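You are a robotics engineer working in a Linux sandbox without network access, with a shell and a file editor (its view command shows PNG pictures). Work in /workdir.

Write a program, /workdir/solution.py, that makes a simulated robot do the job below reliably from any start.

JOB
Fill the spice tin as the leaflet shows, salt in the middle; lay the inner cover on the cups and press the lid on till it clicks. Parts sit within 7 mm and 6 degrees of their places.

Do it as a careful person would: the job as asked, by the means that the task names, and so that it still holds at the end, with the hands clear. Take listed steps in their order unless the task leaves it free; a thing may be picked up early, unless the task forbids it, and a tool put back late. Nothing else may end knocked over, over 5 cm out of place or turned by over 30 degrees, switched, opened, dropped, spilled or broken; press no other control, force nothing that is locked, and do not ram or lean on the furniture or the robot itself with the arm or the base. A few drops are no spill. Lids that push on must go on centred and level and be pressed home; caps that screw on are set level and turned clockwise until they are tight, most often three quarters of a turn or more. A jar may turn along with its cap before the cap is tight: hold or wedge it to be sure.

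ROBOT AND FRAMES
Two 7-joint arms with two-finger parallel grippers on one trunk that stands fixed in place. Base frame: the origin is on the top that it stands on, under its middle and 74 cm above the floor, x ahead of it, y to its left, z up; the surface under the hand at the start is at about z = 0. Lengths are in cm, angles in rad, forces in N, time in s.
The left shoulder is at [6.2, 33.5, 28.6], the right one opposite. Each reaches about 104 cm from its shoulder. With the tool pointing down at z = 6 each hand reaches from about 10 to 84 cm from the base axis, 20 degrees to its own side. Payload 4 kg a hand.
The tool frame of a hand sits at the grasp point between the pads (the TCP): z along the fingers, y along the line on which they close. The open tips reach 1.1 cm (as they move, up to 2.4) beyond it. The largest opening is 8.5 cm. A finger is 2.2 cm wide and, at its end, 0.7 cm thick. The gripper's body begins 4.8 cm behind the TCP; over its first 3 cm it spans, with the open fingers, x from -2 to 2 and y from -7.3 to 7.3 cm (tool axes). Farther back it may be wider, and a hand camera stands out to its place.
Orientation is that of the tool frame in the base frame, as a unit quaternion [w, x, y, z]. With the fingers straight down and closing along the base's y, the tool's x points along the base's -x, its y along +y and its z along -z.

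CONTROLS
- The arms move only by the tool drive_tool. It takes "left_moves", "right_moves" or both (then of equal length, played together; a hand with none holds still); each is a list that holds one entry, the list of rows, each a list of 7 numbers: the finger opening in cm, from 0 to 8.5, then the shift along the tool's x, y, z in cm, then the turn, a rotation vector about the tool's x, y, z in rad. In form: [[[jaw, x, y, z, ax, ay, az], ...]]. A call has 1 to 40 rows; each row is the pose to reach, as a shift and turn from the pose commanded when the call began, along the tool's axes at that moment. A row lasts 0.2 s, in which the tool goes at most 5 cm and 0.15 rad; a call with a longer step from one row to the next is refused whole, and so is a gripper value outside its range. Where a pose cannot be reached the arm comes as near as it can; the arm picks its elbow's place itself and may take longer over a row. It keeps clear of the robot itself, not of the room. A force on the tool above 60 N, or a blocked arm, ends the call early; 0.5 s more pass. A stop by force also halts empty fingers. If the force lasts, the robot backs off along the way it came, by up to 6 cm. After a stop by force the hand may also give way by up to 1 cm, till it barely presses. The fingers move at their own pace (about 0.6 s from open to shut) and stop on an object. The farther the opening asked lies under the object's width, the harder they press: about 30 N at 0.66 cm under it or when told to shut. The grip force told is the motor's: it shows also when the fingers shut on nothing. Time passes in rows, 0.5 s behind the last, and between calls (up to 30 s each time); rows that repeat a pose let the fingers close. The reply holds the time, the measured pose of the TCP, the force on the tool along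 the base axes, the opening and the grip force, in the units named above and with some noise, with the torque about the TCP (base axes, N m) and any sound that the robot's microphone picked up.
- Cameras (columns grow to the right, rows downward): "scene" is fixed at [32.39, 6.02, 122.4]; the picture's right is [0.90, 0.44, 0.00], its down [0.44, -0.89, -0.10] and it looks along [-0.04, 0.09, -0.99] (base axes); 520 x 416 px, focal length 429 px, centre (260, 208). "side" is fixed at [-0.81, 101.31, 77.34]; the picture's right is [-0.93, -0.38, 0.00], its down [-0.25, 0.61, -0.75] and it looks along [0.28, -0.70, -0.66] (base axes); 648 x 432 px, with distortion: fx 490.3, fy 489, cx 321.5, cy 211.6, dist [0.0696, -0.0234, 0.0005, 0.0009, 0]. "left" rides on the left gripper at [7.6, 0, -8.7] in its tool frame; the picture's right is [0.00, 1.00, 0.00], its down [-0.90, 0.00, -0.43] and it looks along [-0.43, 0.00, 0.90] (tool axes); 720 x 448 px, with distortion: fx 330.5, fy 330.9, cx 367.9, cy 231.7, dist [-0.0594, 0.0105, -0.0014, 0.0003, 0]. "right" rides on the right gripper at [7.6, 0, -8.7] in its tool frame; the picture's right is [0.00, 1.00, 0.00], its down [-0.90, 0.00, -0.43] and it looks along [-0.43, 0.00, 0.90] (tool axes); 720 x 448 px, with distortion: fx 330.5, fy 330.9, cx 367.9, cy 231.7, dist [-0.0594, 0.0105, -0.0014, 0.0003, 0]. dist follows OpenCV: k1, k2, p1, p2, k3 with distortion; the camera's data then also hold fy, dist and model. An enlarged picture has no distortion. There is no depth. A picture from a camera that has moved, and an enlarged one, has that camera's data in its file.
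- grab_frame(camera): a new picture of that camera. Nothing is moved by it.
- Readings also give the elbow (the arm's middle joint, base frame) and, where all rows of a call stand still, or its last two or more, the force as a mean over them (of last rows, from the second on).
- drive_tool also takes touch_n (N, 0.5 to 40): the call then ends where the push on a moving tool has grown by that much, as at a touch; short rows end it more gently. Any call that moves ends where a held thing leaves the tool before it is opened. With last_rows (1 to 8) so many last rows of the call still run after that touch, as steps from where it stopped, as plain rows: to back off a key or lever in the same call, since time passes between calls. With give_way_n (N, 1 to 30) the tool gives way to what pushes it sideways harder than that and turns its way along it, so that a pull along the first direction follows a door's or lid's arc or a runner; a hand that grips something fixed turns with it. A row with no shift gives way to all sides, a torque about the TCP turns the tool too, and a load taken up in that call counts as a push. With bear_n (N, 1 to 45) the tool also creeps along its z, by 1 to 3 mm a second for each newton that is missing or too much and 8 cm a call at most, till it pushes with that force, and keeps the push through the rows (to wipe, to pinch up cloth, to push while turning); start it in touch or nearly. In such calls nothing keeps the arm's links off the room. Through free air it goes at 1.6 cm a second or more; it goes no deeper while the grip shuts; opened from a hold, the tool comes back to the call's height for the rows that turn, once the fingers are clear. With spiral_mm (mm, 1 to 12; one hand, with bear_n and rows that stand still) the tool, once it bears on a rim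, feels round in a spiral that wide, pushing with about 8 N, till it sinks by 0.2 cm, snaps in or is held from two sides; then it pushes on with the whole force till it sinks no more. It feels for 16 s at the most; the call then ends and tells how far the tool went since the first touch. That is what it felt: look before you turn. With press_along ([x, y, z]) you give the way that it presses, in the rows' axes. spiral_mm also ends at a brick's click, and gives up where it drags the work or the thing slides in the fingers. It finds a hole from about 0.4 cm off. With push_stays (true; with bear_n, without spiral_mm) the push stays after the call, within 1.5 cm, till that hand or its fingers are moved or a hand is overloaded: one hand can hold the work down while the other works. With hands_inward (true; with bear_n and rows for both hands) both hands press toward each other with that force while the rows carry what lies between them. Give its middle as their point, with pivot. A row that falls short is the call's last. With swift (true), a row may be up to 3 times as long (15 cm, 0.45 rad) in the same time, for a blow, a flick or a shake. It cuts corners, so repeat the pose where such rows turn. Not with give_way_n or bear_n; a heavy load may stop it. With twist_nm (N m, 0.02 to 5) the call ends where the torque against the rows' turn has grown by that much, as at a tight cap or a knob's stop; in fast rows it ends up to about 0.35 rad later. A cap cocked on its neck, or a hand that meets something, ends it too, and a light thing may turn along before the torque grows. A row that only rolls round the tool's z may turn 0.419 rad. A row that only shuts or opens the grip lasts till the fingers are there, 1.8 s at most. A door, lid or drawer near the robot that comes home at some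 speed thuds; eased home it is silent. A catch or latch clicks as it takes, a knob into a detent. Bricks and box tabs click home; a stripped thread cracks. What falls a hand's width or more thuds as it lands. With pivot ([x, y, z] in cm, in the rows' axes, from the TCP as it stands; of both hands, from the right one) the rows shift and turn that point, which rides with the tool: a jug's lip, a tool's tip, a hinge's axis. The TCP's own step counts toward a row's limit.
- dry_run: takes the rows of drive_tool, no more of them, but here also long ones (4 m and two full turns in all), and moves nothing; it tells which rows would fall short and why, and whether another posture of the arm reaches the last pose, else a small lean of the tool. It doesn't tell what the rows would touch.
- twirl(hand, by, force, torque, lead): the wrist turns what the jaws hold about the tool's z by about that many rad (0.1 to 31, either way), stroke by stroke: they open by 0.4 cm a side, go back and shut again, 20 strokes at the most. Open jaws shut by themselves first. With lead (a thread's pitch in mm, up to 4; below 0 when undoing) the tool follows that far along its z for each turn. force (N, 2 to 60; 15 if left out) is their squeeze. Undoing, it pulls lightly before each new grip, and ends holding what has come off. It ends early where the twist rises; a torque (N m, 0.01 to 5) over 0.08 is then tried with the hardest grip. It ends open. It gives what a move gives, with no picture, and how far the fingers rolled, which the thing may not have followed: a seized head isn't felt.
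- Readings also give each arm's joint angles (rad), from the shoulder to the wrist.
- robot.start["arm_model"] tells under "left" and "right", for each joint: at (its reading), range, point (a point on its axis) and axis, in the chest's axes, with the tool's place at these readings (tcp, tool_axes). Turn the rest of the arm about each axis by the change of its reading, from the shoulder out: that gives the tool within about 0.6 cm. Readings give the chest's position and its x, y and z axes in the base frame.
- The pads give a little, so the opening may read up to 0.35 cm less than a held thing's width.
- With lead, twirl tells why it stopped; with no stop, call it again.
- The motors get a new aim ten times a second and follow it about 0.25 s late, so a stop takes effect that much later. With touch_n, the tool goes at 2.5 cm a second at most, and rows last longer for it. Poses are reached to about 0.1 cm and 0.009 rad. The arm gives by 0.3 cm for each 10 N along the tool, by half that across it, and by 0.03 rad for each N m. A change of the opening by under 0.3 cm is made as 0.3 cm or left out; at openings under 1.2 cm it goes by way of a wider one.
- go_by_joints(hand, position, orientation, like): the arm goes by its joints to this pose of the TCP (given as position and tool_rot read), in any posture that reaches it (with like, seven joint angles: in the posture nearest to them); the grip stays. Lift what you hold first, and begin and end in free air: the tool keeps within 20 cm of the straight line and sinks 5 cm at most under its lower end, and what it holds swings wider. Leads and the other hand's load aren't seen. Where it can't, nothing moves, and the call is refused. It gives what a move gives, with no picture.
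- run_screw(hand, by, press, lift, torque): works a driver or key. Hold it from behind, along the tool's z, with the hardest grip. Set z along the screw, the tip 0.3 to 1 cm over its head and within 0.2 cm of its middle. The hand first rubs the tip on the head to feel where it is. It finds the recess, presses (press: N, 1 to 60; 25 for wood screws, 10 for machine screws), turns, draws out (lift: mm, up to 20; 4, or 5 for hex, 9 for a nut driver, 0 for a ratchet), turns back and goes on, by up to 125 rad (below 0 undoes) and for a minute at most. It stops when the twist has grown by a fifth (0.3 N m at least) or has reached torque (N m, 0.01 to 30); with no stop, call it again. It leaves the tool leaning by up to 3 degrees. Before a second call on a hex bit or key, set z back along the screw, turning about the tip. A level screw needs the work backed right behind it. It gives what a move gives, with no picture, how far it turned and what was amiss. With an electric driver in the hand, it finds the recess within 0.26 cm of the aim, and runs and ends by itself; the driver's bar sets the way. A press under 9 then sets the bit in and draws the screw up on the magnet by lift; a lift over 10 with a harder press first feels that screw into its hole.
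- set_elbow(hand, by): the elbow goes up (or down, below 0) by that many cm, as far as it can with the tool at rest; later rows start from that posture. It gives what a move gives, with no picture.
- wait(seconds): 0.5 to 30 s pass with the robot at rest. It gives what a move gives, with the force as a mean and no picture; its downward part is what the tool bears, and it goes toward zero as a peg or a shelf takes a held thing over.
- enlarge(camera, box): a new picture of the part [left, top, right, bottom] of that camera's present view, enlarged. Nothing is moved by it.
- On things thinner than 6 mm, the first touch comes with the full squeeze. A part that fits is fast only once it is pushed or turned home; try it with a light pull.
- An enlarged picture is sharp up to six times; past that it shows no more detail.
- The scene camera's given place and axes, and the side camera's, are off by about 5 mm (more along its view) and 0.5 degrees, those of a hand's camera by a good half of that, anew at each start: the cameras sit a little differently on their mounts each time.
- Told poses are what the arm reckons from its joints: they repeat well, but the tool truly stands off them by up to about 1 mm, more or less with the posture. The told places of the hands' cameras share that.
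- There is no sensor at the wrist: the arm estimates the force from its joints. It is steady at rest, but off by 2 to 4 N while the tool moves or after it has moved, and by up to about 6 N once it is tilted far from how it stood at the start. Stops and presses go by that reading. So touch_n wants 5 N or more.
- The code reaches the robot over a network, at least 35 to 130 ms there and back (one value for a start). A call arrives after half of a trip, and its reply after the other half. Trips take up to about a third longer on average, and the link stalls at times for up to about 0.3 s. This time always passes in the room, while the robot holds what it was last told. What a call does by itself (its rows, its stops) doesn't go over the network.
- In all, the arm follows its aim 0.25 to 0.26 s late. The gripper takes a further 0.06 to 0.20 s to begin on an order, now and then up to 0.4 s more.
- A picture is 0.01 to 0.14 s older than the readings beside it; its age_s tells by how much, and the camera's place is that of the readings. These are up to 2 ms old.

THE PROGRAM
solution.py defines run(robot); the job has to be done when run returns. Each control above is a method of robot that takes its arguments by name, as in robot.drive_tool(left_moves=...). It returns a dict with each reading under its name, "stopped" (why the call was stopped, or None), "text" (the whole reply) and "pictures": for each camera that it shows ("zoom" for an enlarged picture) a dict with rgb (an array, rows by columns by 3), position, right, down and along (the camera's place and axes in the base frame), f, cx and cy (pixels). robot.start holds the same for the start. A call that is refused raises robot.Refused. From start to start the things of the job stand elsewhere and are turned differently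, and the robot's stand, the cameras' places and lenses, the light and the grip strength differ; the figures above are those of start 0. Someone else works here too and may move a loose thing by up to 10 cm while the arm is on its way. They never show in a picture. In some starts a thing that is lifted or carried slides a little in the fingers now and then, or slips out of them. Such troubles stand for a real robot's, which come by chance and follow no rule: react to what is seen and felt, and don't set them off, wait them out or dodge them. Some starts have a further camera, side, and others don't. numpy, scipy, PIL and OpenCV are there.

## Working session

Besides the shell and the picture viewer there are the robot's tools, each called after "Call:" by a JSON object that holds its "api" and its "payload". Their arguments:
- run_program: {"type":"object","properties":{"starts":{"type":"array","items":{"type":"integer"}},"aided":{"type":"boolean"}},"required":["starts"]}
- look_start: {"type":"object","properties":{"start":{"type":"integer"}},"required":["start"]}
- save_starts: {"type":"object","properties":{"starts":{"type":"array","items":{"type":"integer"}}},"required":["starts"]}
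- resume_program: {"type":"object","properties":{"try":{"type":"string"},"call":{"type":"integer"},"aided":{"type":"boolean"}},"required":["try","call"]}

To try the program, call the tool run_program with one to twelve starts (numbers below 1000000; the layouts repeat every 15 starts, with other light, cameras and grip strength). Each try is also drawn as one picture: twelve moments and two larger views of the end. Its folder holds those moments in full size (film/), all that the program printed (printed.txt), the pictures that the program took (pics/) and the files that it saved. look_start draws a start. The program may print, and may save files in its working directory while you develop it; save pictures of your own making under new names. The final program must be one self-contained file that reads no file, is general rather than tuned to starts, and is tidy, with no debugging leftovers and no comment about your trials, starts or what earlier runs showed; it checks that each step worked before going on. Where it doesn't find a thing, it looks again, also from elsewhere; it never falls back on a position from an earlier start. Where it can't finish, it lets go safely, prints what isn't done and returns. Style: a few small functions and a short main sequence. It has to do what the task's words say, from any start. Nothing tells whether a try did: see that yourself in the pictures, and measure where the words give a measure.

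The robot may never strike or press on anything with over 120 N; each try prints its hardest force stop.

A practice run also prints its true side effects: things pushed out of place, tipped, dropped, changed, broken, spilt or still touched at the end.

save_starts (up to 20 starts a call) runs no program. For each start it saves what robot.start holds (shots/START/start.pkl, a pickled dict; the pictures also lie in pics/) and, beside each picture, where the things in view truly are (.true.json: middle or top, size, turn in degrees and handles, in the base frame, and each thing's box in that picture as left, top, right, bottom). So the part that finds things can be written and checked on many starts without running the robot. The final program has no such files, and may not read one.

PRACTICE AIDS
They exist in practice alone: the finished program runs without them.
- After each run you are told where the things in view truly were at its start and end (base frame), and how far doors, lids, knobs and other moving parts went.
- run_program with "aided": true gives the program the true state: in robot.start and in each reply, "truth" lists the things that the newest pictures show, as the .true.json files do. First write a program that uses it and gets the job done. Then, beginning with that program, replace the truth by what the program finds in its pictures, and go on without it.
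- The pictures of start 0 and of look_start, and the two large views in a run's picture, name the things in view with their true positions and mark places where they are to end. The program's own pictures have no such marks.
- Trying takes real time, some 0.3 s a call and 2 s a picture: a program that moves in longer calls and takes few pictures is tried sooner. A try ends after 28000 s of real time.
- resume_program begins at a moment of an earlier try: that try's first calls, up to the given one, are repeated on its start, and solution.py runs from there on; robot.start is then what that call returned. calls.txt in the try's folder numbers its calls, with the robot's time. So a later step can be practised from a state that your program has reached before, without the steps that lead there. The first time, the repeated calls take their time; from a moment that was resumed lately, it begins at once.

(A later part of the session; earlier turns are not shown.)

```bash
cd /workdir; for d in $(ls -d runs/* | tail -6); do echo == $d; grep -E "^grip|PLACED|FAIL|MOVED|ROOM|dry|heard|stage|slid|slip|left the|leaves" $d/printed.txt | cut -c1-230 | head -40; done
```

```text
== runs/008_start1
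grip coriander left [25.8   4.4   5.3   4.97  0.  ]  1.2
PLACED coriander [-0.14  0.07] 0.4 0
grip chilli left [30.4  35.2   5.3   5.24  0.  ]  3.0
PLACED chilli [0.11 0.04] 0.4 0
grip turmeric right [14.4  17.3   5.3   1.05  0.  ]  1.7
PLACED turmeric [-0.05  0.07] 0.4 0
grip cumin right [13.5   1.5   5.3   0.79  0.  ]  1.4
PLACED cumin [ 0.04 -0.07] 0.4 0
grip fennel right [16.9 27.1  5.3  0.   0. ]  3.2
PLACED fennel [-0.01 -0.04] 0.4 0
grip mustard left [33.9  44.9   5.3   0.52  0.  ]  1.0
PLACED mustard [-0.05  0.03] 0.4 0
grip salt left [14.67 42.27  5.13  0.79  0.5 ] staged 16.8
stage at [19.  32.5] 5.159611831257688 3.119197159150346
grip salt right [19.   32.5   5.3   0.26  0.  ]  2.6
PLACED salt [ 0.3 -0.2] 0.4 0
grip cover left [34.6  61.5   2.8   0.79  0.  ]  1.2
    dry [ 20.1  -18.1    4.4    4.97   0.  ] left hand would fall short: row 9, 10, 11, 12, 13, 14, 15, 16, 17, 18, 19, 20, 21, 22 (row 9: joint 1 at its end (1 is at the shoulder); short by 1.9 cm and 0.052 rad; another posture o
    dry [ 20.1  -18.1    4.4    5.24   0.  ] left hand would fall short: row 9, 10, 11, 12, 13, 14, 15, 16, 17, 18, 19, 20, 21, 22 (row 9: joint 1 at its end (1 is at the shoulder); short by 2.0 cm and 0.035 rad; another posture o
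    dry [ 20.1  -18.1    4.4    4.71   0.  ] left hand would fall short: row 9, 10, 11, 12, 13, 14, 15, 16, 17, 18, 19, 20, 21, 22 (row 9: joint 1 at its end (1 is at the shoulder); short by 2.0 cm and 0.052 rad; another posture o
    dry [ 20.1 -18.1   4.4   5.5   0. ] left hand would fall short: row 9, 10, 11, 12, 13, 14, 15, 16, 17, 18, 19, 20, 21, 22 (row 9: joint 1 at its end (1 is at the shoulder); short by 1.9 cm and 0.017 rad; another posture of the
    dry [ 20.1  -18.1    4.4    4.45   0.  ] left hand would fall short: row 9, 10, 11, 12, 13, 14, 15, 16, 17, 18, 19, 20, 21, 22 (row 9: joint 1 at its end (1 is at the shoulder); short by 1.9 cm and 0.07 rad; another posture of
    dry [ 20.1  -18.1    4.4    5.76   0.  ] left hand would fall short: row 9, 10, 11, 12, 13, 14, 15, 16, 17, 18, 19, 20, 21, 22 (row 9: joint 1 at its end (1 is at the shoulder); short by 1.9 cm and 0.017 rad; another posture o
    dry [ 20.1  -18.1    4.4    4.19   0.  ] left hand would fall short: row 9, 10, 11, 12, 13, 14, 15, 16, 17, 18, 19, 20, 21, 22 (row 9: joint 1 at its end (1 is at the shoulder); short by 1.9 cm and 0.087 rad; another posture o
    dry [ 20.1  -18.1    4.4    6.02   0.  ] left hand would fall short: row 9, 10, 11, 12, 13, 14, 15, 16, 17, 18, 19, 20, 21, 22 (row 9: joint 1 at its end (1 is at the shoulder); short by 1.9 cm and 0.0 rad; another posture of 
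    dry [ 20.1  -18.1    4.4    3.93   0.  ] left hand would fall short: row 9, 10, 11, 12, 13, 14, 15, 16, 17, 18, 19, 20, 21, 22 (row 9: joint 1 at its end (1 is at the shoulder); short by 1.9 cm and 0.087 rad; another posture o
    dry [ 20.1 -18.1   4.4   0.    0. ] left hand would fall short: row 9, 10, 11, 12, 13, 14, 15, 16, 17, 18, 19, 20, 21, 22 (row 9: joint 1 at its end (1 is at the shoulder); short by 2.0 cm and 0.017 rad; another posture of the
    dry [ 20.1  -18.1    4.4    3.67   0.  ] left hand would fall short: row 9, 10, 11, 12, 13, 14, 15, 16, 17, 18, 19, 20, 21, 22 (row 9: joint 1 at its end (1 is at the shoulder); short by 1.9 cm and 0.105 rad; another posture o
    dry [ 20.1  -18.1    4.4    0.26   0.  ] left hand would fall short: row 9, 10, 11, 12, 13, 14, 15, 16, 17, 18, 19, 20, 21, 22 (row 9: joint 1 at its end (1 is at the shoulder); short by 1.8 cm and 0.035 rad; another posture o
    dry [ 20.1 -18.1   4.4   3.4   0. ] left hand would fall short: row 9, 10, 11, 12, 13, 14, 15, 16, 17, 18, 19, 20, 21, 22 (row 9: joint 1 at its end (1 is at the shoulder); short by 2.0 cm and 0.122 rad; another posture of the
    dry [ 20.1  -18.1    4.4    0.52   0.  ] left hand would fall short: row 9, 10, 11, 12, 13, 14, 15, 16, 17, 18, 19, 20, 21, 22 (row 9: joint 1 at its end (1 is at the shoulder); short by 1.9 cm and 0.035 rad; another posture o
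    dry [ 20.1  -18.1    4.4    3.14   0.  ] left hand would fall short: row 9, 10, 11, 12, 13, 14, 15, 16, 17, 18, 19, 20, 21, 22 (row 9: joint 1 at its end (1 is at the shoulder); short by 2.0 cm and 0.14 rad; another posture of
    dry [ 20.1  -18.1    4.4    0.79   0.  ] left hand would fall short: row 9, 10, 11, 12, 13, 14, 15, 16, 17, 18, 19, 20, 21, 22 (row 9: joint 1 at its end (1 is at the shoulder); short by 1.9 cm and 0.052 rad; another posture o
    dry [ 20.1  -18.1    4.4    2.88   0.  ] left hand would fall short: row 9, 10, 11, 12, 13, 14, 15, 16, 17, 18, 19, 20, 21, 22 (row 9: joint 1 at its end (1 is at the shoulder); short by 1.9 cm and 0.14 rad; another posture of
    dry [ 20.1  -18.1    4.4    1.05   0.  ] left hand would fall short: row 9, 10, 11, 12, 13, 14, 15, 16, 17, 18, 19, 20, 21, 22 (row 9: joint 1 at its end (1 is at the shoulder); short by 1.9 cm and 0.07 rad; another posture of
    dry [ 20.1  -18.1    4.4    2.62   0.  ] left hand would fall short: row 9, 10, 11, 12, 13, 14, 15, 16, 17, 18, 19, 20, 21, 22 (row 9: joint 1 at its end (1 is at the shoulder); short by 1.9 cm and 0.157 rad; another posture o
grip lid right [ 20.3  -17.9    4.37   0.79   0.2 ]  3.2
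  310.4 right [31.36 20.23 10.58  1.04  0.2 ] w 2.77 gf 28.6 F [-1.  -5.6 16.4] q [ 1.1  1.  -0.1  0.9  0.1  1.4 -0.1] ['heard: snap']
== runs/008_start11
grip coriander left [40.4  5.7  5.3  5.5  0. ]  1.4
PLACED coriander [0. 0.] 0.4 0
grip chilli left [39.4  35.2   5.3   0.79  0.  ]  1.4
PLACED chilli [-0.1  0.1] 0.4 0
grip turmeric right [12.2  15.2   5.3   1.57  0.  ]  1.5
PLACED turmeric [-0.1 -0. ] 0.4 0
grip cumin right [18.   -2.2   5.3   1.31  0.  ]  1.1
PLACED cumin [ 0. -0.] 0.4 0
grip fennel right [17.4  30.5   5.3   0.26  0.  ]  4.6
PLACED fennel [0.  0.1] 0.4 0
grip mustard left [29.5  43.5   5.3   0.52  0.  ]  1.3
  154.9 left [29.53 43.4  14.54  0.52  0.  ] w 4.59 gf 0.1 F [0.3 1.1 0.3] q [-0.2  0.1  0.2  2.3 -0.1  0.7 -0. ] ['stopped in row 1 (left hand): the held thing left the tool; the commanded pose is now the measured one']
FAIL lost
== runs/008_start2
grip coriander left [38.5  3.1  5.3  5.5  0. ]  1.4
   26.3 left [38.48  3.06 12.64 -0.78 -0.  ] w 4.83 gf 0.1 F [ 0.5  1.2 -1.3] q [ 0.9  0.5  0.2  1.8 -0.1  0.8  0.1] ['stopped in row 6 (left hand): the held thing left the tool; the commanded pose is now the measured one']
FAIL lost
== runs/008_start3
grip coriander left [35.2  4.5  5.3  5.5  0. ]  1.3
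MOVED coriander [35.2  4.5  0. ] [33.4 -2.4  0. ]
grip coriander right [33.4  -2.4   5.3   0.79  0.  ]  1.3
   39.3 right [33.41 -2.46 14.13  0.79 -0.  ] w 4.59 gf 0.1 F [-1.2  0.9 -0.7] q [ 1.   0.4  0.2  1.9 -0.1  0.8  0.1] ['stopped in row 8 (right hand): the held thing left the tool; the commanded pose is now the measured one']
FAIL lost
== runs/008_start4
grip coriander left [33.7  3.1  5.3  5.5  0. ]  1.3
MOVED coriander [33.7  3.1  0. ] [38.3  0.2  0. ]
grip coriander left [38.3   0.2   5.3   4.71  0.  ]  1.8
PLACED coriander [ 0.05 -0.06] 0.4 0
grip chilli left [34.4  34.1   5.3   4.97  0.  ]  1.6
PLACED chilli [-0.44 -0.14] 0.4 0
grip turmeric left [14.3   7.3   5.3   4.97  0.  ]  0.9
PLACED turmeric [0.01 0.03] 0.4 0
grip cumin right [21.1  -2.8   5.3   1.05  0.  ]  1.1
PLACED cumin [-0.05 -0.04] 0.4 0
grip fennel left [25.97 39.57  5.27  0.26  0.2 ] staged 13.3
stage at [34.  35.5] 3.1277970071813477 3.855668402559388
grip fennel left [34.   35.5   5.3   1.05  0.  ]  1.4
PLACED fennel [ 0.04 -0.06] 0.4 0
grip mustard left [34.7  44.3   5.3   0.26  0.  ] staged 11.0
FAIL no spot
== runs/008_start5
grip coriander right [9.6  5.7  5.3  0.79 0.  ]  1.6
MOVED coriander [9.6 5.7 0. ] [5.7 9.3 0. ]
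grip coriander right [5.7  9.3  5.3  1.57 0.  ]  2.9
PLACED coriander [-0.09  0.16] 0.4 0
grip chilli left [36.   21.    5.3   0.52  0.  ]  1.4
PLACED chilli [ 0.06 -0.07] 0.4 0
grip turmeric right [ 2.3  15.8   5.3   1.83  0.  ]  1.6
PLACED turmeric [0.05 0.07] 0.4 0
grip cumin right [-7.1   9.3   5.3   1.83  0.  ]  3.4
PLACED cumin [-0.01 -0.06] 0.4 0
grip fennel right [27.6  29.2   5.3   1.31  0.  ]  2.0
PLACED fennel [-0.06 -0.03] 0.4 0
grip mustard left [41.1  27.8   5.3   6.02  0.  ]  1.1
PLACED mustard [ 0.05 -0.07] 0.4 0
grip salt right [18.2  35.    5.3   0.79  0.  ]  4.2
PLACED salt [0. 0.] 0.4 0
grip cover left [52.2  41.8   2.8   0.26  0.  ]  1.5
grip lid left [ -5.4  -19.2    4.4    4.45   0.  ]  1.6
    dry [23.7 12.8 11.8  5.5  0. ] left hand would fall short: row 9, 10, 11, 12, 13, 14, 15, 16, 17, 18, 19, 20, 21, 22 (row 9: the arm would meet the other arm; short by 1.8 cm and 0.035 rad; another posture of the arm reaches t
    dry [23.7  12.8  11.8   5.24  0.  ] left hand would fall short: row 9, 10, 11, 12, 13, 14, 15, 16, 17, 18, 19, 20, 21, 22 (row 9: the arm would meet the other arm; short by 1.8 cm and 0.035 rad; another posture of the arm reac
    dry [23.7  12.8  11.8   5.76  0.  ] left hand would fall short: row 9, 10, 11, 12, 13, 14, 15, 16, 17, 18, 19, 20, 21, 22 (row 9: the arm would meet the other arm; short by 1.8 cm and 0.052 rad; another posture of the arm reac
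    dry [23.7  12.8  11.8   4.97  0.  ] left hand would fall short: row 9, 10, 11, 12, 13, 14, 15, 16, 17, 18, 19, 20, 21, 22 (row 9: the arm would meet the other arm; short by 1.8 cm and 0.017 rad; another posture of the arm reac
    dry [23.7  12.8  11.8   6.02  0.  ] left hand would fall short: row 9, 10, 11, 12, 13, 14, 15, 16, 17, 18, 19, 20, 21, 22 (row 9: the arm would meet the other arm; short by 1.8 cm and 0.052 rad; another posture of the arm reac
    dry [23.7  12.8  11.8   4.71  0.  ] left hand would fall short: row 9, 10, 11, 12, 13, 14, 15, 16, 17, 18, 19, 20, 21, 22 (row 9: the arm would meet the other arm; short by 1.8 cm and 0.0 rad; another posture of the arm reache
    dry [23.7 12.8 11.8  0.   0. ] left hand would fall short: row 9, 10, 11, 12, 13, 14, 15, 16, 17, 18, 19, 20, 21, 22 (row 9: the arm would meet the other arm; short by 1.8 cm and 0.07 rad; another posture of the arm reaches th
    dry [23.7  12.8  11.8   4.45  0.  ] left hand would fall short: row 9, 10, 11, 12, 13, 14, 15, 16, 17, 18, 19, 20, 21, 22 (row 9: the arm would meet the other arm; short by 1.8 cm and 0.0 rad; another posture of the arm reache
    dry [23.7  12.8  11.8   0.26  0.  ] left hand would fall short: row 9, 10, 11, 12, 13, 14, 15, 16, 17, 18, 19, 20, 21, 22 (row 9: the arm would meet the other arm; short by 1.8 cm and 0.087 rad; another posture of the arm reac
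    dry [23.7  12.8  11.8   4.19  0.  ] left hand would fall short: row 9, 10, 11, 12, 13, 14, 15, 16, 17, 18, 19, 20, 21, 22 (row 9: the arm would meet the other arm; short by 1.8 cm and 0.017 rad; another posture of the arm reac
    dry [23.7  12.8  11.8   0.52  0.  ] left hand would fall short: row 9, 10, 11, 12, 13, 14, 15, 16, 17, 18, 19, 20, 21, 22 (row 9: the arm would meet the other arm; short by 1.8 cm and 0.087 rad; another posture of the arm reac
    dry [23.7  12.8  11.8   3.93  0.  ] left hand would fall short: row 9, 10, 11, 12, 13, 14, 15, 16, 17, 18, 19, 20, 21, 22 (row 9: the arm would meet the other arm; short by 1.8 cm and 0.017 rad; another posture of the arm reac
    dry [23.7  12.8  11.8   0.79  0.  ] left hand would fall short: row 8, 9, 10, 11, 12, 13, 14, 15, 16, 17, 18, 19, 20, 21, 22 (row 8: the arm would meet the other arm; short by 1.0 cm and 0.052 rad; another posture of the arm r
    dry [23.7  12.8  11.8   3.67  0.  ] left hand would fall short: row 9, 10, 11, 12, 13, 14, 15, 16, 17, 18, 19, 20, 21, 22 (row 9: the arm would meet the other arm; short by 1.8 cm and 0.035 rad; another posture of the arm reac
    dry [23.7  12.8  11.8   1.05  0.  ] left hand would fall short: row 4, 9, 10, 11, 12, 13, 14, 15, 16, 17, 18, 19, 20, 21, 22 (row 4: the arm would meet the other arm; short by 1.3 cm and 0.07 rad; another posture of the arm re
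    dry [23.7 12.8 11.8  3.4  0. ] left hand would fall short: row 9, 10, 11, 12, 13, 14, 15, 16, 17, 18, 19, 20, 21, 22 (row 9: the arm would meet the other arm; short by 1.8 cm and 0.052 rad; another posture of the arm reaches t
    dry [23.7  12.8  11.8   1.31  0.  ] left hand would fall short: row 9, 10, 11, 12, 13, 14, 15, 16, 17, 18, 19, 20, 21, 22 (row 9: the arm would meet the other arm; short by 1.7 cm and 0.105 rad; another posture of the arm reac
    dry [23.7  12.8  11.8   3.14  0.  ] left hand would fall short: row 9, 10, 11, 12, 13, 14, 15, 16, 17, 18, 19, 20, 21, 22 (row 9: the arm would meet the other arm; short by 1.7 cm and 0.052 rad; another posture of the arm reac
    dry [23.7  12.8  11.8   1.57  0.  ] left hand would fall short: row 4, 9, 10, 11, 12, 13, 14, 15, 16, 17, 18, 19, 20, 21, 22 (row 4: the arm would meet the other arm; short by 1.7 cm and 0.122 rad; another posture of the arm r
    dry [23.7  12.8  11.8   2.88  0.  ] left hand would fall short: row 9, 10, 11, 12, 13, 14, 15, 16, 17, 18, 19, 20, 21, 22 (row 9: the arm would meet the other arm; short by 1.7 cm and 0.07 rad; another posture of the arm reach
    dry [23.7  12.8  11.8   1.83  0.  ] left hand would fall short: row 9, 10, 11, 12, 13, 14, 15, 16, 17, 18, 19, 20, 21, 22 (row 9: the arm would meet the other arm; short by 1.7 cm and 0.14 rad; another posture of the arm reach
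FAIL no place lid
```

```bash
cd /workdir && ls -la . dev runs && cat dev/proto.py
```

```text
.:
total 44
drwxr-xr-x  7 agent agent  4096 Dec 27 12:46 .
drwxr-xr-x 22 root  root   4096 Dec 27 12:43 ..
drwxr-xr-x  3 agent agent  4096 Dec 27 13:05 dev
drwxr-xr-x  2 agent agent  4096 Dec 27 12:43 pics
drwxr-xr-x 14 agent agent  4096 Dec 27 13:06 runs
drwxr-xr-x 17 agent agent  4096 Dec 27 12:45 shots
-rw-r--r--  1 agent agent 15621 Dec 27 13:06 solution.py
drwxr-xr-x  3 agent agent  4096 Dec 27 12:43 start0

dev:
total 6460
drwxr-xr-x 3 agent agent    4096 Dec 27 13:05 .
drwxr-xr-x 7 agent agent    4096 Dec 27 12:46 ..
drwxr-xr-x 2 agent agent    4096 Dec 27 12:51 __pycache__
-rw-r--r-- 1 agent agent     481 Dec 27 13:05 lg.py
-rw-r--r-- 1 agent agent    2444 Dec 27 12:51 lib.py
-rw-r--r-- 1 agent agent     486 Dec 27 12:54 m.py
-rw-r--r-- 1 agent agent 4700575 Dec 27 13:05 m1.png
-rw-r--r-- 1 agent agent 1860176 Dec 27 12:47 m2.png
-rw-r--r-- 1 agent agent    1130 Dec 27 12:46 mont.py
-rw-r--r-- 1 agent agent   15621 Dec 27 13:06 proto.py
-rw-r--r-- 1 agent agent    2173 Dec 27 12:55 vis0.py

runs:
total 56
drwxr-xr-x 14 agent agent 4096 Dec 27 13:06 .
drwxr-xr-x  7 agent agent 4096 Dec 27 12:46 ..
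drwxr-xr-x  4 agent agent 4096 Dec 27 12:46 002_start0
drwxr-xr-x  4 agent agent 4096 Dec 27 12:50 003_start0
drwxr-xr-x  4 agent agent 4096 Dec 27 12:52 004_start0
drwxr-xr-x  4 agent agent 4096 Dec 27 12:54 005_start0
drwxr-xr-x  3 agent agent 4096 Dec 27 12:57 006_start5
drwxr-xr-x  4 agent agent 4096 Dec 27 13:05 007_start0
drwxr-xr-x  4 agent agent 4096 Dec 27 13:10 008_start1
drwxr-xr-x  4 agent agent 4096 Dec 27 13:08 008_start11
drwxr-xr-x  4 agent agent 4096 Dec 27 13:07 008_start2
drwxr-xr-x  4 agent agent 4096 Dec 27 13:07 008_start3
drwxr-xr-x  4 agent agent 4096 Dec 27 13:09 008_start4
drwxr-xr-x  4 agent agent 4096 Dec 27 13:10 008_start5
import itertools, pickle, json
import numpy as np
from scipy.spatial.transform import Rotation

RING = ["coriander", "chilli", "turmeric", "cumin", "fennel", "mustard"]
CUPS = RING + ["salt"]
SIZE = {**{n: (2.85, 4.5) for n in CUPS}, "tin": (9.15, 7.4), "cover": (8.65, 1.9), "lid": (9.6, 3.8)}
FLOOR, RING_R, CRUISE, WRIST = 0.4, 6.0, 14.5, 31.0
TRUE = {"spice tin": "tin", "inner cover": "cover", "window lid": "lid", "mustard seed cup": "mustard", **{n + " cup": n for n in CUPS}}

np.set_printoptions(suppress=True)
def unit(a): return np.stack([np.cos(a), np.sin(a)], -1)
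def angle(v): return np.arctan2(v[..., 1], v[..., 0])
def norm(v): return np.linalg.norm(v, axis=-1)
def wrap(a): return (a + np.pi) % (2 * np.pi) - np.pi
def axes(pose):
    pose = np.asarray(pose, float); flat = pose.reshape(-1, 5)
    e = np.c_[flat[:, 3:], np.full(len(flat), np.pi)]
    return Rotation.from_euler("ZYX", e).as_matrix().reshape(pose.shape[:-1] + (3, 3))
def tips(jaw): return np.interp(jaw, [0, 2, 3.5, 5.7, 7, 8.5], [2.41, 2.42, 2.34, 1.98, 1.65, 1.11])

def hand_balls(jaw):
    h = jaw / 2
    half = [(.7, h + .35, 1.4, .6), (-.7, h + .35, 1.4, .6), (0, h + 1, -1.5, 1.3), (0, 5.3, -5.5, 2.2), (0, 0, -8, 4), (8.3, 0, -10, 2.5), (5, 2.5, -17, 3), (0, 0, -16, 4.7), (0, 0, -23, 4.7), (0, 0, -31, 4.7)]
    return np.array(half + [(x, -y, z, r) for x, y, z, r in half if y])

class Job:
    def __init__(s, robot):
        s.robot, s.at, s.log = robot, {}, []
        s.hands = [Hand(s, "right"), Hand(s, "left")]
        s.last = robot.start
        s.truth(robot.start)
    def truth(s, r):
        s.tr = {}
        for t in r["truth"]:
            if t["name"] == "leaflet":
                a = np.radians(t["yaw"] + 90)
                s.leaflet = (np.array(t["centre"][:2]) - 9.65 * unit(a), a)
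            else:
                n = TRUE[t["name"]]; s.tr[n] = t
                new = np.array([*t["centre"][:2], t["foot_top_z"][0]])
                s.at[n] = new
    def snap(s, cam, label):
        r = s.robot.grab_frame(camera=cam); s.truth(r)
        s.log.append(dict(label=label, cam=cam, pic=r["pictures"][cam], truth=s.tr, leaflet=s.leaflet, state={k: v for k, v in s.last.items() if k.startswith(cam)}))
        n = label.split()[-1]
        if n in s.tr: print("   see", label, s.tr[n]["centre"], "tilt", s.tr[n]["tilt"], "tin", s.at["tin"])
    def clearance(s, poses, balls, skip=()):
        pts = poses[..., None, :3] + np.einsum("...ij,bj->...bi", axes(poses), balls[:, :3])
        xy, z = pts[..., :2], pts[..., 2]
        gaps = []
        posts = [(0, 0, 5, 10), (-5, 0, 4, 11), (0, 0, 3, 99), (6, 33, 5, 34), (6, -33, 5, 34)]
        for x, y, r, top in posts:
            gaps.append(np.hypot(np.maximum(norm(xy - [x, y]) - r, 0), np.maximum(z - top, 0)))
        for n, p in s.at.items():
            if n not in skip:
                r, h = SIZE[n]; d = norm(xy - p[:2]) - r
                d = np.abs(d + .1) - .1 if n == "tin" else d
                gaps.append(np.hypot(np.maximum(d, 0), np.maximum(z - p[2] - h, 0)))
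        foot, a = s.leaflet
        back, side = (xy - foot) @ unit(a), np.abs((xy - foot) @ unit(a + np.pi / 2))
        gaps.append(np.maximum(np.maximum(.59 * z - .81 * back, side - 21), z - 26.5))
        gaps.append(22 - back)
        return (np.min(gaps, 0) - balls[:, 3]).min(-1)

class Hand:
    def __init__(s, job, name):
        s.job, s.name, s.jaw, s.load = job, name, 8.5, None
        s.shoulder = np.array(job.robot.start["arm_model"][name]["point"][0]) * [1, 1, 0] + job.robot.start["chest position"]
    def read(s, key): return np.array(s.job.last[f"{s.name}_{key}"])
    def frame(s): return s.read("position"), Rotation.from_quat(np.roll(s.read("tool_rot"), -1))
    def pose(s):
        p, r = s.frame(); return np.r_[p, r.as_euler("ZYX")[:2]]
    def wrist(s, poses): return poses[..., :3] - WRIST * axes(poses)[..., 2] - s.shoulder
    def slack(s, poses):
        w = s.wrist(poses); twist = np.abs(wrap(poses[..., 3] - angle(w)))
        return np.min([norm(w) - 25.3, 72 - norm(w), 10 * (2.75 - twist), norm(w[..., :2]) - 18], 0)
    def rows(s, path):
        p, r = s.frame()
        turn = (r.inv() * Rotation.from_matrix(axes(path))).as_rotvec()
        return np.c_[np.full(len(path), s.jaw), r.inv().apply(path[:, :3] - p), turn].tolist()
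    def drive(s, rows, **kw):
        r = s.job.last = s.job.robot.drive_tool(**{s.name + "_moves": [rows]}, **kw)
        extra = [l for l in r["text"].split("\n") if not l.startswith(("clock", "left_", "right_", "chest", "left joints", "right joints"))]
        print(f" {r['clock']:6.1f}", s.name, np.round(s.pose(), 2), "w", s.read("grip_width"), "gf", s.read("finger_force"), "F", s.read("wrist_force"), "q", np.round(s.read("joint angles"), 1), [e[:150] for e in extra] or "")
        if s.load:
            for t in r["truth"]:
                if TRUE.get(t["name"]) == s.load:
                    p, R = s.frame(); print("        load", np.round(R.inv().apply(np.array(t["centre"]) - p), 2), "tilt", t["tilt"])
        return r
    def follow(s, path, step=3.5, **kw):
        """Follow poses; step cm a row."""
        path = np.vstack([s.pose(), path]); path[:, 3] = np.unwrap(path[:, 3])
        d = np.diff(path, axis=0)
        cost = np.r_[0, np.cumsum(np.maximum(norm(d[:, :3]) / step, norm(d[:, 3:]) / .13) + 1e-6)]
        parts = int(np.ceil(max(cost[-1] / 36, norm(d[:, 3:]).sum() / 2.6, 1e-6)))
        for k in range(parts):
            n = int(np.ceil(cost[-1] / parts))
            speed = np.r_[.3, .7, np.ones(n - 1), .7, .3] if n > 1 else np.ones(2)
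            at = (k + np.cumsum(speed) / speed.sum()) * cost[-1] / parts
            r = s.drive(s.rows(np.stack([np.interp(at, cost, c) for c in path.T], 1)), **kw)
            if r["stopped"]: return False
        return norm(s.pose()[:3] - path[-1, :3]) < .6
    def fingers(s, jaw):
        s.jaw = jaw; return s.drive([[jaw, 0, 0, 0, 0, 0, 0]] * 3)
    def balls(s):
        b = hand_balls(s.jaw)
        if s.load in ("lid", "cover"):
            ring = SIZE[s.load][0] * unit(np.arange(12) * np.pi / 6)
            b = np.vstack([b, np.c_[np.c_[ring, np.full(12, -3)] @ axes([0, 0, 0, 0, s.pose()[4]]), np.full(12, 1.5)]])
        return b
    def route(s, goal):
        a, b = s.pose(), np.array(goal, float)
        ends = np.array([a, b]); ends[:, 2] = np.maximum(ends[:, 2], CRUISE)
        w = s.wrist(ends); twist = wrap(ends[:, 3] - angle(w))
        side = np.array([w[0, 1] - w[1, 1], w[1, 0] - w[0, 0]]); side /= max(norm(side), 1e-6)
        t = np.linspace(0, 1, 21)[:, None]
        best = None
        bends = np.array(list(itertools.product(np.arange(-36, 37, 6.), np.arange(-36, 37, 6.), (.33, 1, 3))))
        xy = (1 - t) * w[0, :2] + t * w[1, :2] + (3 * t * (1 - t) ** 2 * bends[:, None, :1] + 3 * t * t * (1 - t) * bends[:, None, 1:2]) * side
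        z = ends[0, 2] + (ends[1, 2] - ends[0, 2]) * t[:, 0] ** bends[:, 2:]
        lean = np.broadcast_to(np.linspace(a[4], b[4], 21), z.shape)
        heading = angle(xy) + np.linspace(*twist, 21)
        tcp = xy + s.shoulder[:2] - WRIST * np.sin(lean)[..., None] * unit(heading)
        paths = np.dstack([tcp, z, heading, lean])
        room = s.job.clearance(paths, s.balls(), skip=s.job.at)
        cost = norm(np.diff(paths[..., :3], axis=1)).sum(1) + 3 * (np.maximum(5 - room, 0) ** 2).sum(1) + 10 * (np.maximum(1 - s.slack(paths), 0) ** 2).sum(1)
        k = cost.argmin()
        return np.vstack([paths[k], b]), room[k].min()
    def can_follow(s, path):
        text = s.job.robot.dry_run(**{s.name + "_moves": [s.rows(path)]})["text"]
        if "every row" not in text: print("    dry", np.round(path[-1], 2), text[:230])
        return "every row" in text
    def travel(s, goal):
        path, room = s.route(goal)
        if room < 1: print("    ROOM", room)
        if s.pose()[2] < CRUISE - 1: s.follow(path[:1], 2.)
        return s.follow(path[:-1]) 
    def park(s):
        foot, a = s.job.leaflet
        az = np.arange(-2.1, 2.11, .15)
        poses = np.c_[s.shoulder[:2] + 28 * unit(az), np.full(len(az), 24), az, np.zeros(len(az))]
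        cost = -np.minimum(norm(poses[:, :2] - s.job.at["tin"][:2]), 50) + 3 * np.abs(az) + 10 * np.maximum(8 - s.job.clearance(poses, s.balls()), 0)
        goal = poses[cost.argmin()]
        if norm(s.pose()[:3] - goal[:3]) > 2: s.travel(goal)

def hold_height(name, lean):
    return {"cover": 0.5 + 2.42, "lid": 2.0 + 2.4}.get(name, 3.35 + 1.98) * 1 - tips(5.7) * (1 - np.cos(lean))

def grip_poses(name, at, leans):
    out = []
    for lean, h in itertools.product(leans, np.arange(0, 2 * np.pi, np.pi / 12)):
        depth = {"cover": (1.2, 1.6), "lid": (3.0, 1.4)}.get(name, (3.9, 1.4))
        z = axes([0, 0, 0, h, lean])[:, 2]
        out.append([*(at + [0, 0, depth[0]] - depth[1] * z), h, lean])
    return np.array(out)

def above(p, z=CRUISE):
    p = np.array(p, float); p[..., 2] = z; return p

LEANS = (0, .2, .35, .5, .6, -.2, -.35)
def slot(job, name):
    if name not in RING: return job.at["tin"][:2], None
    a = job.leaflet[1] + np.pi / 3 * (1 - RING.index(name))
    return job.at["tin"][:2] + RING_R * unit(a), a

def insert_poses(job, name):
    xy, a = slot(job, name)
    hs = np.arange(0, 2 * np.pi, np.pi / 6) if a is None else [a, a + np.pi]
    return np.array([[*xy, 7.1, h, 0] for h in hs])

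def ok(hand, poses): return np.minimum(hand.slack(poses), hand.slack(above(poses)))

def choose_grip(job, name):
    opts = []
    for hand in job.hands:
        poses = grip_poses(name, job.at[name], LEANS)
        room = job.clearance(poses, hand_balls(7.5 if name in CUPS else 5), skip=[name])
        sl = ok(hand, poses)
        delivers = ok(hand, insert_poses(job, name)).max() > 0 if name in CUPS else True
        staged = (poses[:, 4] != 0) | (not delivers) if name in CUPS else np.zeros(len(poses), bool)
        twist = np.abs(wrap(poses[:, 3] - angle(hand.wrist(poses))))
        cost = 10 * staged + 12 * np.abs(poses[:, 4]) + 2 * np.maximum(3 - room, 0) + .5 * twist + np.maximum(2 - sl, 0) + .03 * norm(hand.wrist(poses))
        opts += [(c, hand, p, st) for c, p, st, r, k in zip(cost, poses, staged, room, sl) if r > .3 and k > 0]
    opts.sort(key=lambda o: o[0])
    for c, hand, p, st in opts[:40]:
        [h.park() for h in job.hands if h is not hand]
        if hand.can_follow(hand.route(p)[0]):
            print("grip", name, hand.name, np.round(p, 2), "staged" if st else "", round(c, 1))
            return hand, p, st
    raise RuntimeError("no grip " + name)

def pick(job, name):
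    while True:
        hand, p, staged = choose_grip(job, name)
        hand.jaw = 7.5 if name in CUPS else 5
        was = job.at[name].copy()
        hand.travel(p)
        job.snap(hand.name, "over " + name)
        hand.follow(above(p, p[2] + 3.5)[None], 2.5)
        job.snap(hand.name, "near " + name)
        if norm(job.at[name] - was) < .3: break
        print("MOVED", name, was, job.at[name])
    hand.follow(p[None], 1.5)
    hand.fingers(0 if name not in CUPS else 4.8); hand.load = name
    job.snap(hand.name, "gripped " + name)
    off = job.at[name] - hand.pose()[:3]
    hand.follow(above(p)[None], 2.)
    job.snap(hand.name, "lifted " + name)
    return hand, staged, off

def release(job, hand, name, jaw):
    hand.fingers(jaw); hand.load = None
    job.snap(hand.name, "released " + name)
    hand.follow(above(hand.pose())[None], 2.)
    job.snap(hand.name, "left " + name)

def best(job, hand, poses, name):
    twist = np.abs(wrap(poses[:, 3] - angle(hand.wrist(poses))))
    room = job.clearance(above(poses), hand.balls(), skip=job.at)
    cost = np.maximum(2 - ok(hand, poses), 0) * 3 + .5 * twist + np.maximum(4 - room, 0)
    for p in poses[np.argsort(cost)]:
        if hand.can_follow(hand.route(p)[0]): return p
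    raise RuntimeError("no place " + name)

def stage(job, hand, name):
    from scipy.spatial import Delaunay
    lean = LEANS[np.abs(np.array(LEANS) - hand.pose()[4]).argmin()]
    g = np.stack(np.meshgrid(np.arange(-20, 70, 1.5), np.arange(-50, 80, 1.5)), -1).reshape(-1, 2)
    g = g[Delaunay(job.seen).find_simplex(g) >= 0]
    spots = np.c_[g, np.full(len(g), 2.), 0 * g]
    room = job.clearance(spots, np.array([[0, 0, 0, 2.85]]), skip=[name])
    room[norm(g - job.at["tin"][:2]) < 10] = -1
    nxt = np.full(len(g), -9.)
    for h in job.hands:
        if ok(h, insert_poses(job, name)).max() > 0:
            v = np.c_[g, np.full(len(g), 5.3), angle(g - h.shoulder[:2]), np.zeros(len(g))]
            nxt = np.maximum(nxt, ok(h, v))
    cost = norm(g - hand.pose()[:2]) + 6 * np.maximum(6 - room, 0) + 6 * np.maximum(3 - nxt, 0)
    for k in np.argsort(cost)[:20]:
        poses = grip_poses(name, np.r_[g[k], 0], [lean])
        poses = poses[(job.clearance(poses, hand_balls(7.5), skip=[name]) > 1.5) & (ok(hand, poses) > .5)]
        if len(poses):
            p = best(job, hand, poses, name); print("stage at", g[k], room[k], nxt[k])
            hand.travel(p); job.snap(hand.name, "overspot " + name)
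            hand.follow(above(p, p[2] + 1)[None], 2.)
            hand.follow(above(p, p[2] - .5)[None], .2, touch_n=6)
            release(job, hand, name, 7.5); return
    raise RuntimeError("no spot")

def put_cup(job, name):
    hand, staged, off = pick(job, name)
    if hand.read("grip_width") < 5.2: raise RuntimeError("lost")
    if staged:
        stage(job, hand, name)
        hand, staged, off = pick(job, name)
    p = best(job, hand, insert_poses(job, name), name)
    hand.travel(p)
    job.snap(hand.name, "overtin " + name)
    if hand.read("grip_width") < 5.2: raise RuntimeError("lost")
    xy, a = slot(job, name)
    p[:2] = xy - (job.at[name][:2] - hand.pose()[:2])
    inward = np.r_[-.3 * unit(a), 0, 0, 0] if a is not None else 0
    hand.follow(np.array([above(p + inward, 14), above(p + inward, 11.2), above(p, 10.8)]), 1.5)
    job.snap(hand.name, "entering " + name)
    p[:2] = slot(job, name)[0] - (job.at[name][:2] - hand.pose()[:2])
    hand.follow(above(p, 10.8)[None], 1.5)
    hand.follow(p[None], .4, touch_n=7)
    release(job, hand, name, 6.2)
    print("PLACED", name, np.round(job.at[name][:2] - slot(job, name)[0], 2), job.at[name][2], job.tr[name]["tilt"])

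def put_top(job, name):
    hand, staged, off = pick(job, name)
    lean = LEANS[np.abs(np.array(LEANS) - hand.pose()[4]).argmin()]
    z = 4.9 if name == "cover" else 7.4
    poses = grip_poses(name, np.r_[job.at["tin"][:2], z], [lean])
    p = best(job, hand, poses[ok(hand, poses) > 0], name)
    hand.travel(p)
    job.snap(hand.name, "overtin " + name)
    p[:2] = job.at["tin"][:2] - (job.at[name][:2] - hand.pose()[:2])
    hand.follow(np.array([above(p, 14.4), above(p, p[2] + 8.2 - z)]), 1.5)
    job.snap(hand.name, "entering " + name)
    hand.follow(above(p, p[2] - 1.5)[None], .3, touch_n=6)
    job.snap(hand.name, "touch " + name)
    if name == "lid":
        for k in range(6):
            r = hand.follow(above(hand.pose(), hand.pose()[2] - .3)[None], .1)
            if 'snap' in job.last['text']: break
            if hand.read("wrist_force")[2] > 35: break
    release(job, hand, name, 5)

def run(robot):
    job = Job(robot)
    job.seen = np.array([p[:2] for p in job.at.values()])
    try:
        for h in job.hands[::-1]: h.park()
        for c in ("scene", "left", "right"): job.snap(c, "parked all")
        for name in CUPS: put_cup(job, name)
        put_top(job, "cover"); put_top(job, "lid")
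        for h in job.hands: h.park()
    except RuntimeError as e:
        print('FAIL', e)
    finally:
        pickle.dump(job.log, open("log.pkl", "wb"))
```

```bash
cd /workdir && cat dev/vis0.py dev/mont.py dev/m.py dev/lg.py; ls shots/0 shots/0/pics; cat shots/0/pics/000_scene.true.json | head -80
```

```text
import pickle, numpy as np, cv2, json
from PIL import Image
from mont import mont
def project(pic,P):
    d=np.asarray(P,float)-pic['position']
    z=d@pic['along']; zz=np.maximum(z,1e-3); x=d@pic['right']/zz; y=d@pic['down']/zz
    k1,k2,p1,p2,k3=pic.get('dist',np.zeros(5))
    r2=np.minimum(x*x+y*y,4); g=1+r2*(k1+r2*(k2+r2*k3))
    u=pic['f']*(x*g+2*p1*x*y+p2*(r2+2*x*x))+pic['cx']
    v=pic.get('fy',pic['f'])*(y*g+p1*(r2+2*y*y)+2*p2*x*y)+pic['cy']
    return np.stack([u,v],-1)
def sample(pic,P):
    uv=project(pic,P).astype(np.float32)
    return cv2.remap(pic['rgb'],uv[...,0],uv[...,1],cv2.INTER_LINEAR)
def load(s):
    d=pickle.load(open(f'/workdir/shots/{s}/start.pkl','rb')); th={}
    for c in d['pictures']:
        for t in json.load(open(f'/workdir/shots/{s}/pics/000_{c}.true.json'))['things']: th[t['name']]=t
    return d,th
if __name__=='__main__':
    ims=[];tabs=[]
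    for s in range(15):
        d,th=load(s); L=th['leaflet']; a=np.radians(L['yaw']); ex=np.array([np.cos(a),np.sin(a),0]); ey=np.array([-np.sin(a),np.cos(a),0])
        up=ey*19.3+[0,0,26.5]; n=np.linalg.norm(up); up/=n
        u,v=np.meshgrid(np.arange(-22,22,.1),np.arange(17.5,-17.5,-.1))
        P=np.array(L['centre'])+u[...,None]*ex+v[...,None]*up
        ims.append(sample(d['pictures']['scene' if s not in (0,5,6,11,14,1,12) else 'side'],P))
        X,Y=np.meshgrid(np.arange(110,-40,-.4),np.arange(110,-70,-.4),indexing='ij')
        P=np.stack([X,Y,0*X],-1); angs=[]
        for c in d['pictures']:
            im=sample(d['pictures'][c],P).astype(np.float32)
            valid=cv2.erode((im.sum(-1)>0).astype(np.uint8),np.ones((9,9)))
            b=cv2.GaussianBlur(np.log(im[...,2]+10)-np.log(im[...,0]+10),(0,0),2)
            gx,gy=np.gradient(b); m=np.hypot(gx,gy)*valid; ang=np.degrees(np.arctan2(gy,gx))%90
            h,_=np.histogram(ang,180,(0,90),weights=m**2); 
            from scipy.ndimage import gaussian_filter1d
            h=gaussian_filter1d(h,1.5,mode='wrap'); angs.append((np.argmax(h)*.5+.25+45)%90-45)
        print(s,'tin',th['spice tin']['yaw']+90,'leaflet',L['yaw']+90,'table',angs)
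    Image.fromarray(mont(ims,4)).save('/workdir/dev/m1.png')
import pickle, numpy as np, cv2, json,sys
from PIL import Image
def mont(ims, cols):
    h=max(i.shape[0] for i in ims); w=max(i.shape[1] for i in ims)
    rows=(len(ims)+cols-1)//cols
    out=np.zeros((rows*h,cols*w,3),np.uint8)
    for k,i in enumerate(ims):
        out[k//cols*h:k//cols*h+i.shape[0],k%cols*w:k%cols*w+i.shape[1]]=i
    return out
if __name__=='__main__':
    ims=[]
    for s in range(15):
        d=pickle.load(open(f'shots/{s}/start.pkl','rb'))
        im=d['pictures']['scene']['rgb'].copy()
        cv2.putText(im,str(s),(5,25),0,0.9,(255,0,0),2)
        ims.append(im)
        print(s,list(d['pictures']),d['left_position'],d['right_position'],d['left_tool_rot'],d['right_tool_rot'],d['pictures']['scene']['position'],d['pictures']['scene']['f'],d['chest position'])
        th={}
        for c in d['pictures']:
            for t in json.load(open(f'shots/{s}/pics/000_{c}.true.json'))['things']: th[t['name']]=t
        for n,t in th.items(): print('    ',n,t['centre'],t['size'],t['yaw'])
    Image.fromarray(mont(ims[:9],3)).save('dev/m1.png')
    Image.fromarray(mont(ims[9:],3)).save('dev/m2.png')
import sys,glob; sys.path.insert(0,'/workdir/dev')
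from mont import *
# usage: m.py out cols scale files...
out,cols,sc=sys.argv[1],int(sys.argv[2]),float(sys.argv[3])
ims=[]
for x in sys.argv[4:]:
    i=np.array(Image.open(x).convert('RGB')); i=cv2.resize(i,None,fx=sc,fy=sc,interpolation=cv2.INTER_AREA if sc<1 else cv2.INTER_CUBIC)
    cv2.putText(i,'/'.join(x.split('/')[-3::2]).replace('.png',''),(4,14),0,0.45,(255,0,0),1); ims.append(i)
Image.fromarray(mont(ims,cols)).save(out)
import sys,re; sys.path.insert(0,'/workdir/dev')
from mont import *
# lg.py run regex cols scale
log=pickle.load(open(sys.argv[1]+'/log.pkl','rb')); sc=float(sys.argv[4]); ims=[]
for k,e in enumerate(log):
    if re.search(sys.argv[2],e['label']):
        i=cv2.resize(e['pic']['rgb'],None,fx=sc,fy=sc,interpolation=cv2.INTER_AREA); cv2.putText(i,f"{k} {e['label']}",(4,16),0,0.55,(255,0,0),2); ims.append(i)
Image.fromarray(mont(ims,int(sys.argv[3]))).save('/workdir/dev/m1.png')
shots/0:
pics
start.pkl

shots/0/pics:
000_left.json
000_left.png
000_left.true.json
000_right.json
000_right.png
000_right.true.json
000_scene.json
000_scene.png
000_scene.true.json
000_side.json
000_side.png
000_side.true.json
{"time_s": 0.0, "things": [{"name": "spice tin", "centre": [27.7, 20.7, 3.7], "size": [18.3, 18.3, 7.4], "yaw": -94.0, "tilt": 0, "foot_top_z": [0.0, 7.4], "box": [236, 164, 304, 228]}, {"name": "salt cup", "centre": [18.2, 43.4, 2.3], "size": [5.7, 5.7, 4.5], "yaw": -93.0, "tilt": 0, "foot_top_z": [0.0, 4.5], "box": [265, 103, 285, 126]}, {"name": "turmeric cup", "centre": [22.4, 4.3, 2.3], "size": [5.7, 5.7, 4.5], "yaw": -98.0, "tilt": 0, "foot_top_z": [0.0, 4.5], "box": [216, 233, 237, 254]}, {"name": "chilli cup", "centre": [32.8, 36.4, 2.3], "size": [5.7, 5.7, 4.5], "yaw": -85.0, "tilt": 0, "foot_top_z": [0.0, 4.5], "box": [300, 147, 321, 169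]}, {"name": "coriander cup", "centre": [36.1, 3.3, 2.3], "size": [5.7, 5.7, 4.5], "yaw": -89.0, "tilt": 0, "foot_top_z": [0.0, 4.5], "box": [259, 263, 270, 280]}, {"name": "mustard seed cup", "centre": [41.1, 41.5, 2.3], "size": [5.7, 5.7, 4.5], "yaw": -110.0, "tilt": 0, "foot_top_z": [0.0, 4.5], "box": [333, 143, 356, 166]}, {"name": "fennel cup", "centre": [23.8, 35.3, 2.3], "size": [5.7, 5.7, 4.5], "yaw": -83.0, "tilt": 0, "foot_top_z": [0.0, 4.5], "box": [270, 136, 290, 159]}, {"name": "cumin cup", "centre": [17.5, -4.3, 2.3], "size": [5.7, 5.7, 4.5], "yaw": -95.0, "tilt": 0, "foot_top_z": [0.0, 4.5], "box": [185, 254, 208, 275]}, {"name": "inner cover", "centre": [33.6, 62.0, 1.0], "size": [17.3, 17.3, 1.9], "yaw": -77.0, "tilt": 0, "foot_top_z": [0.0, 1.9], "box": [320, 56, 379, 113]}, {"name": "window lid", "centre": [34.3, -23.3, 1.9], "size": [19.2, 19.2, 3.8], "yaw": -109.0, "tilt": 0, "foot_top_z": [0.0, 3.8], "box": [186, 323, 255, 390]}, {"name": "leaflet", "centre": [60.8, 31.1, 13.3], "size": [42.0, 19.3, 26.5], "yaw": -93.0, "tilt": 0, "foot_top_z": [0.0, 26.5], "box": [328, 140, 489, 305]}]}
```

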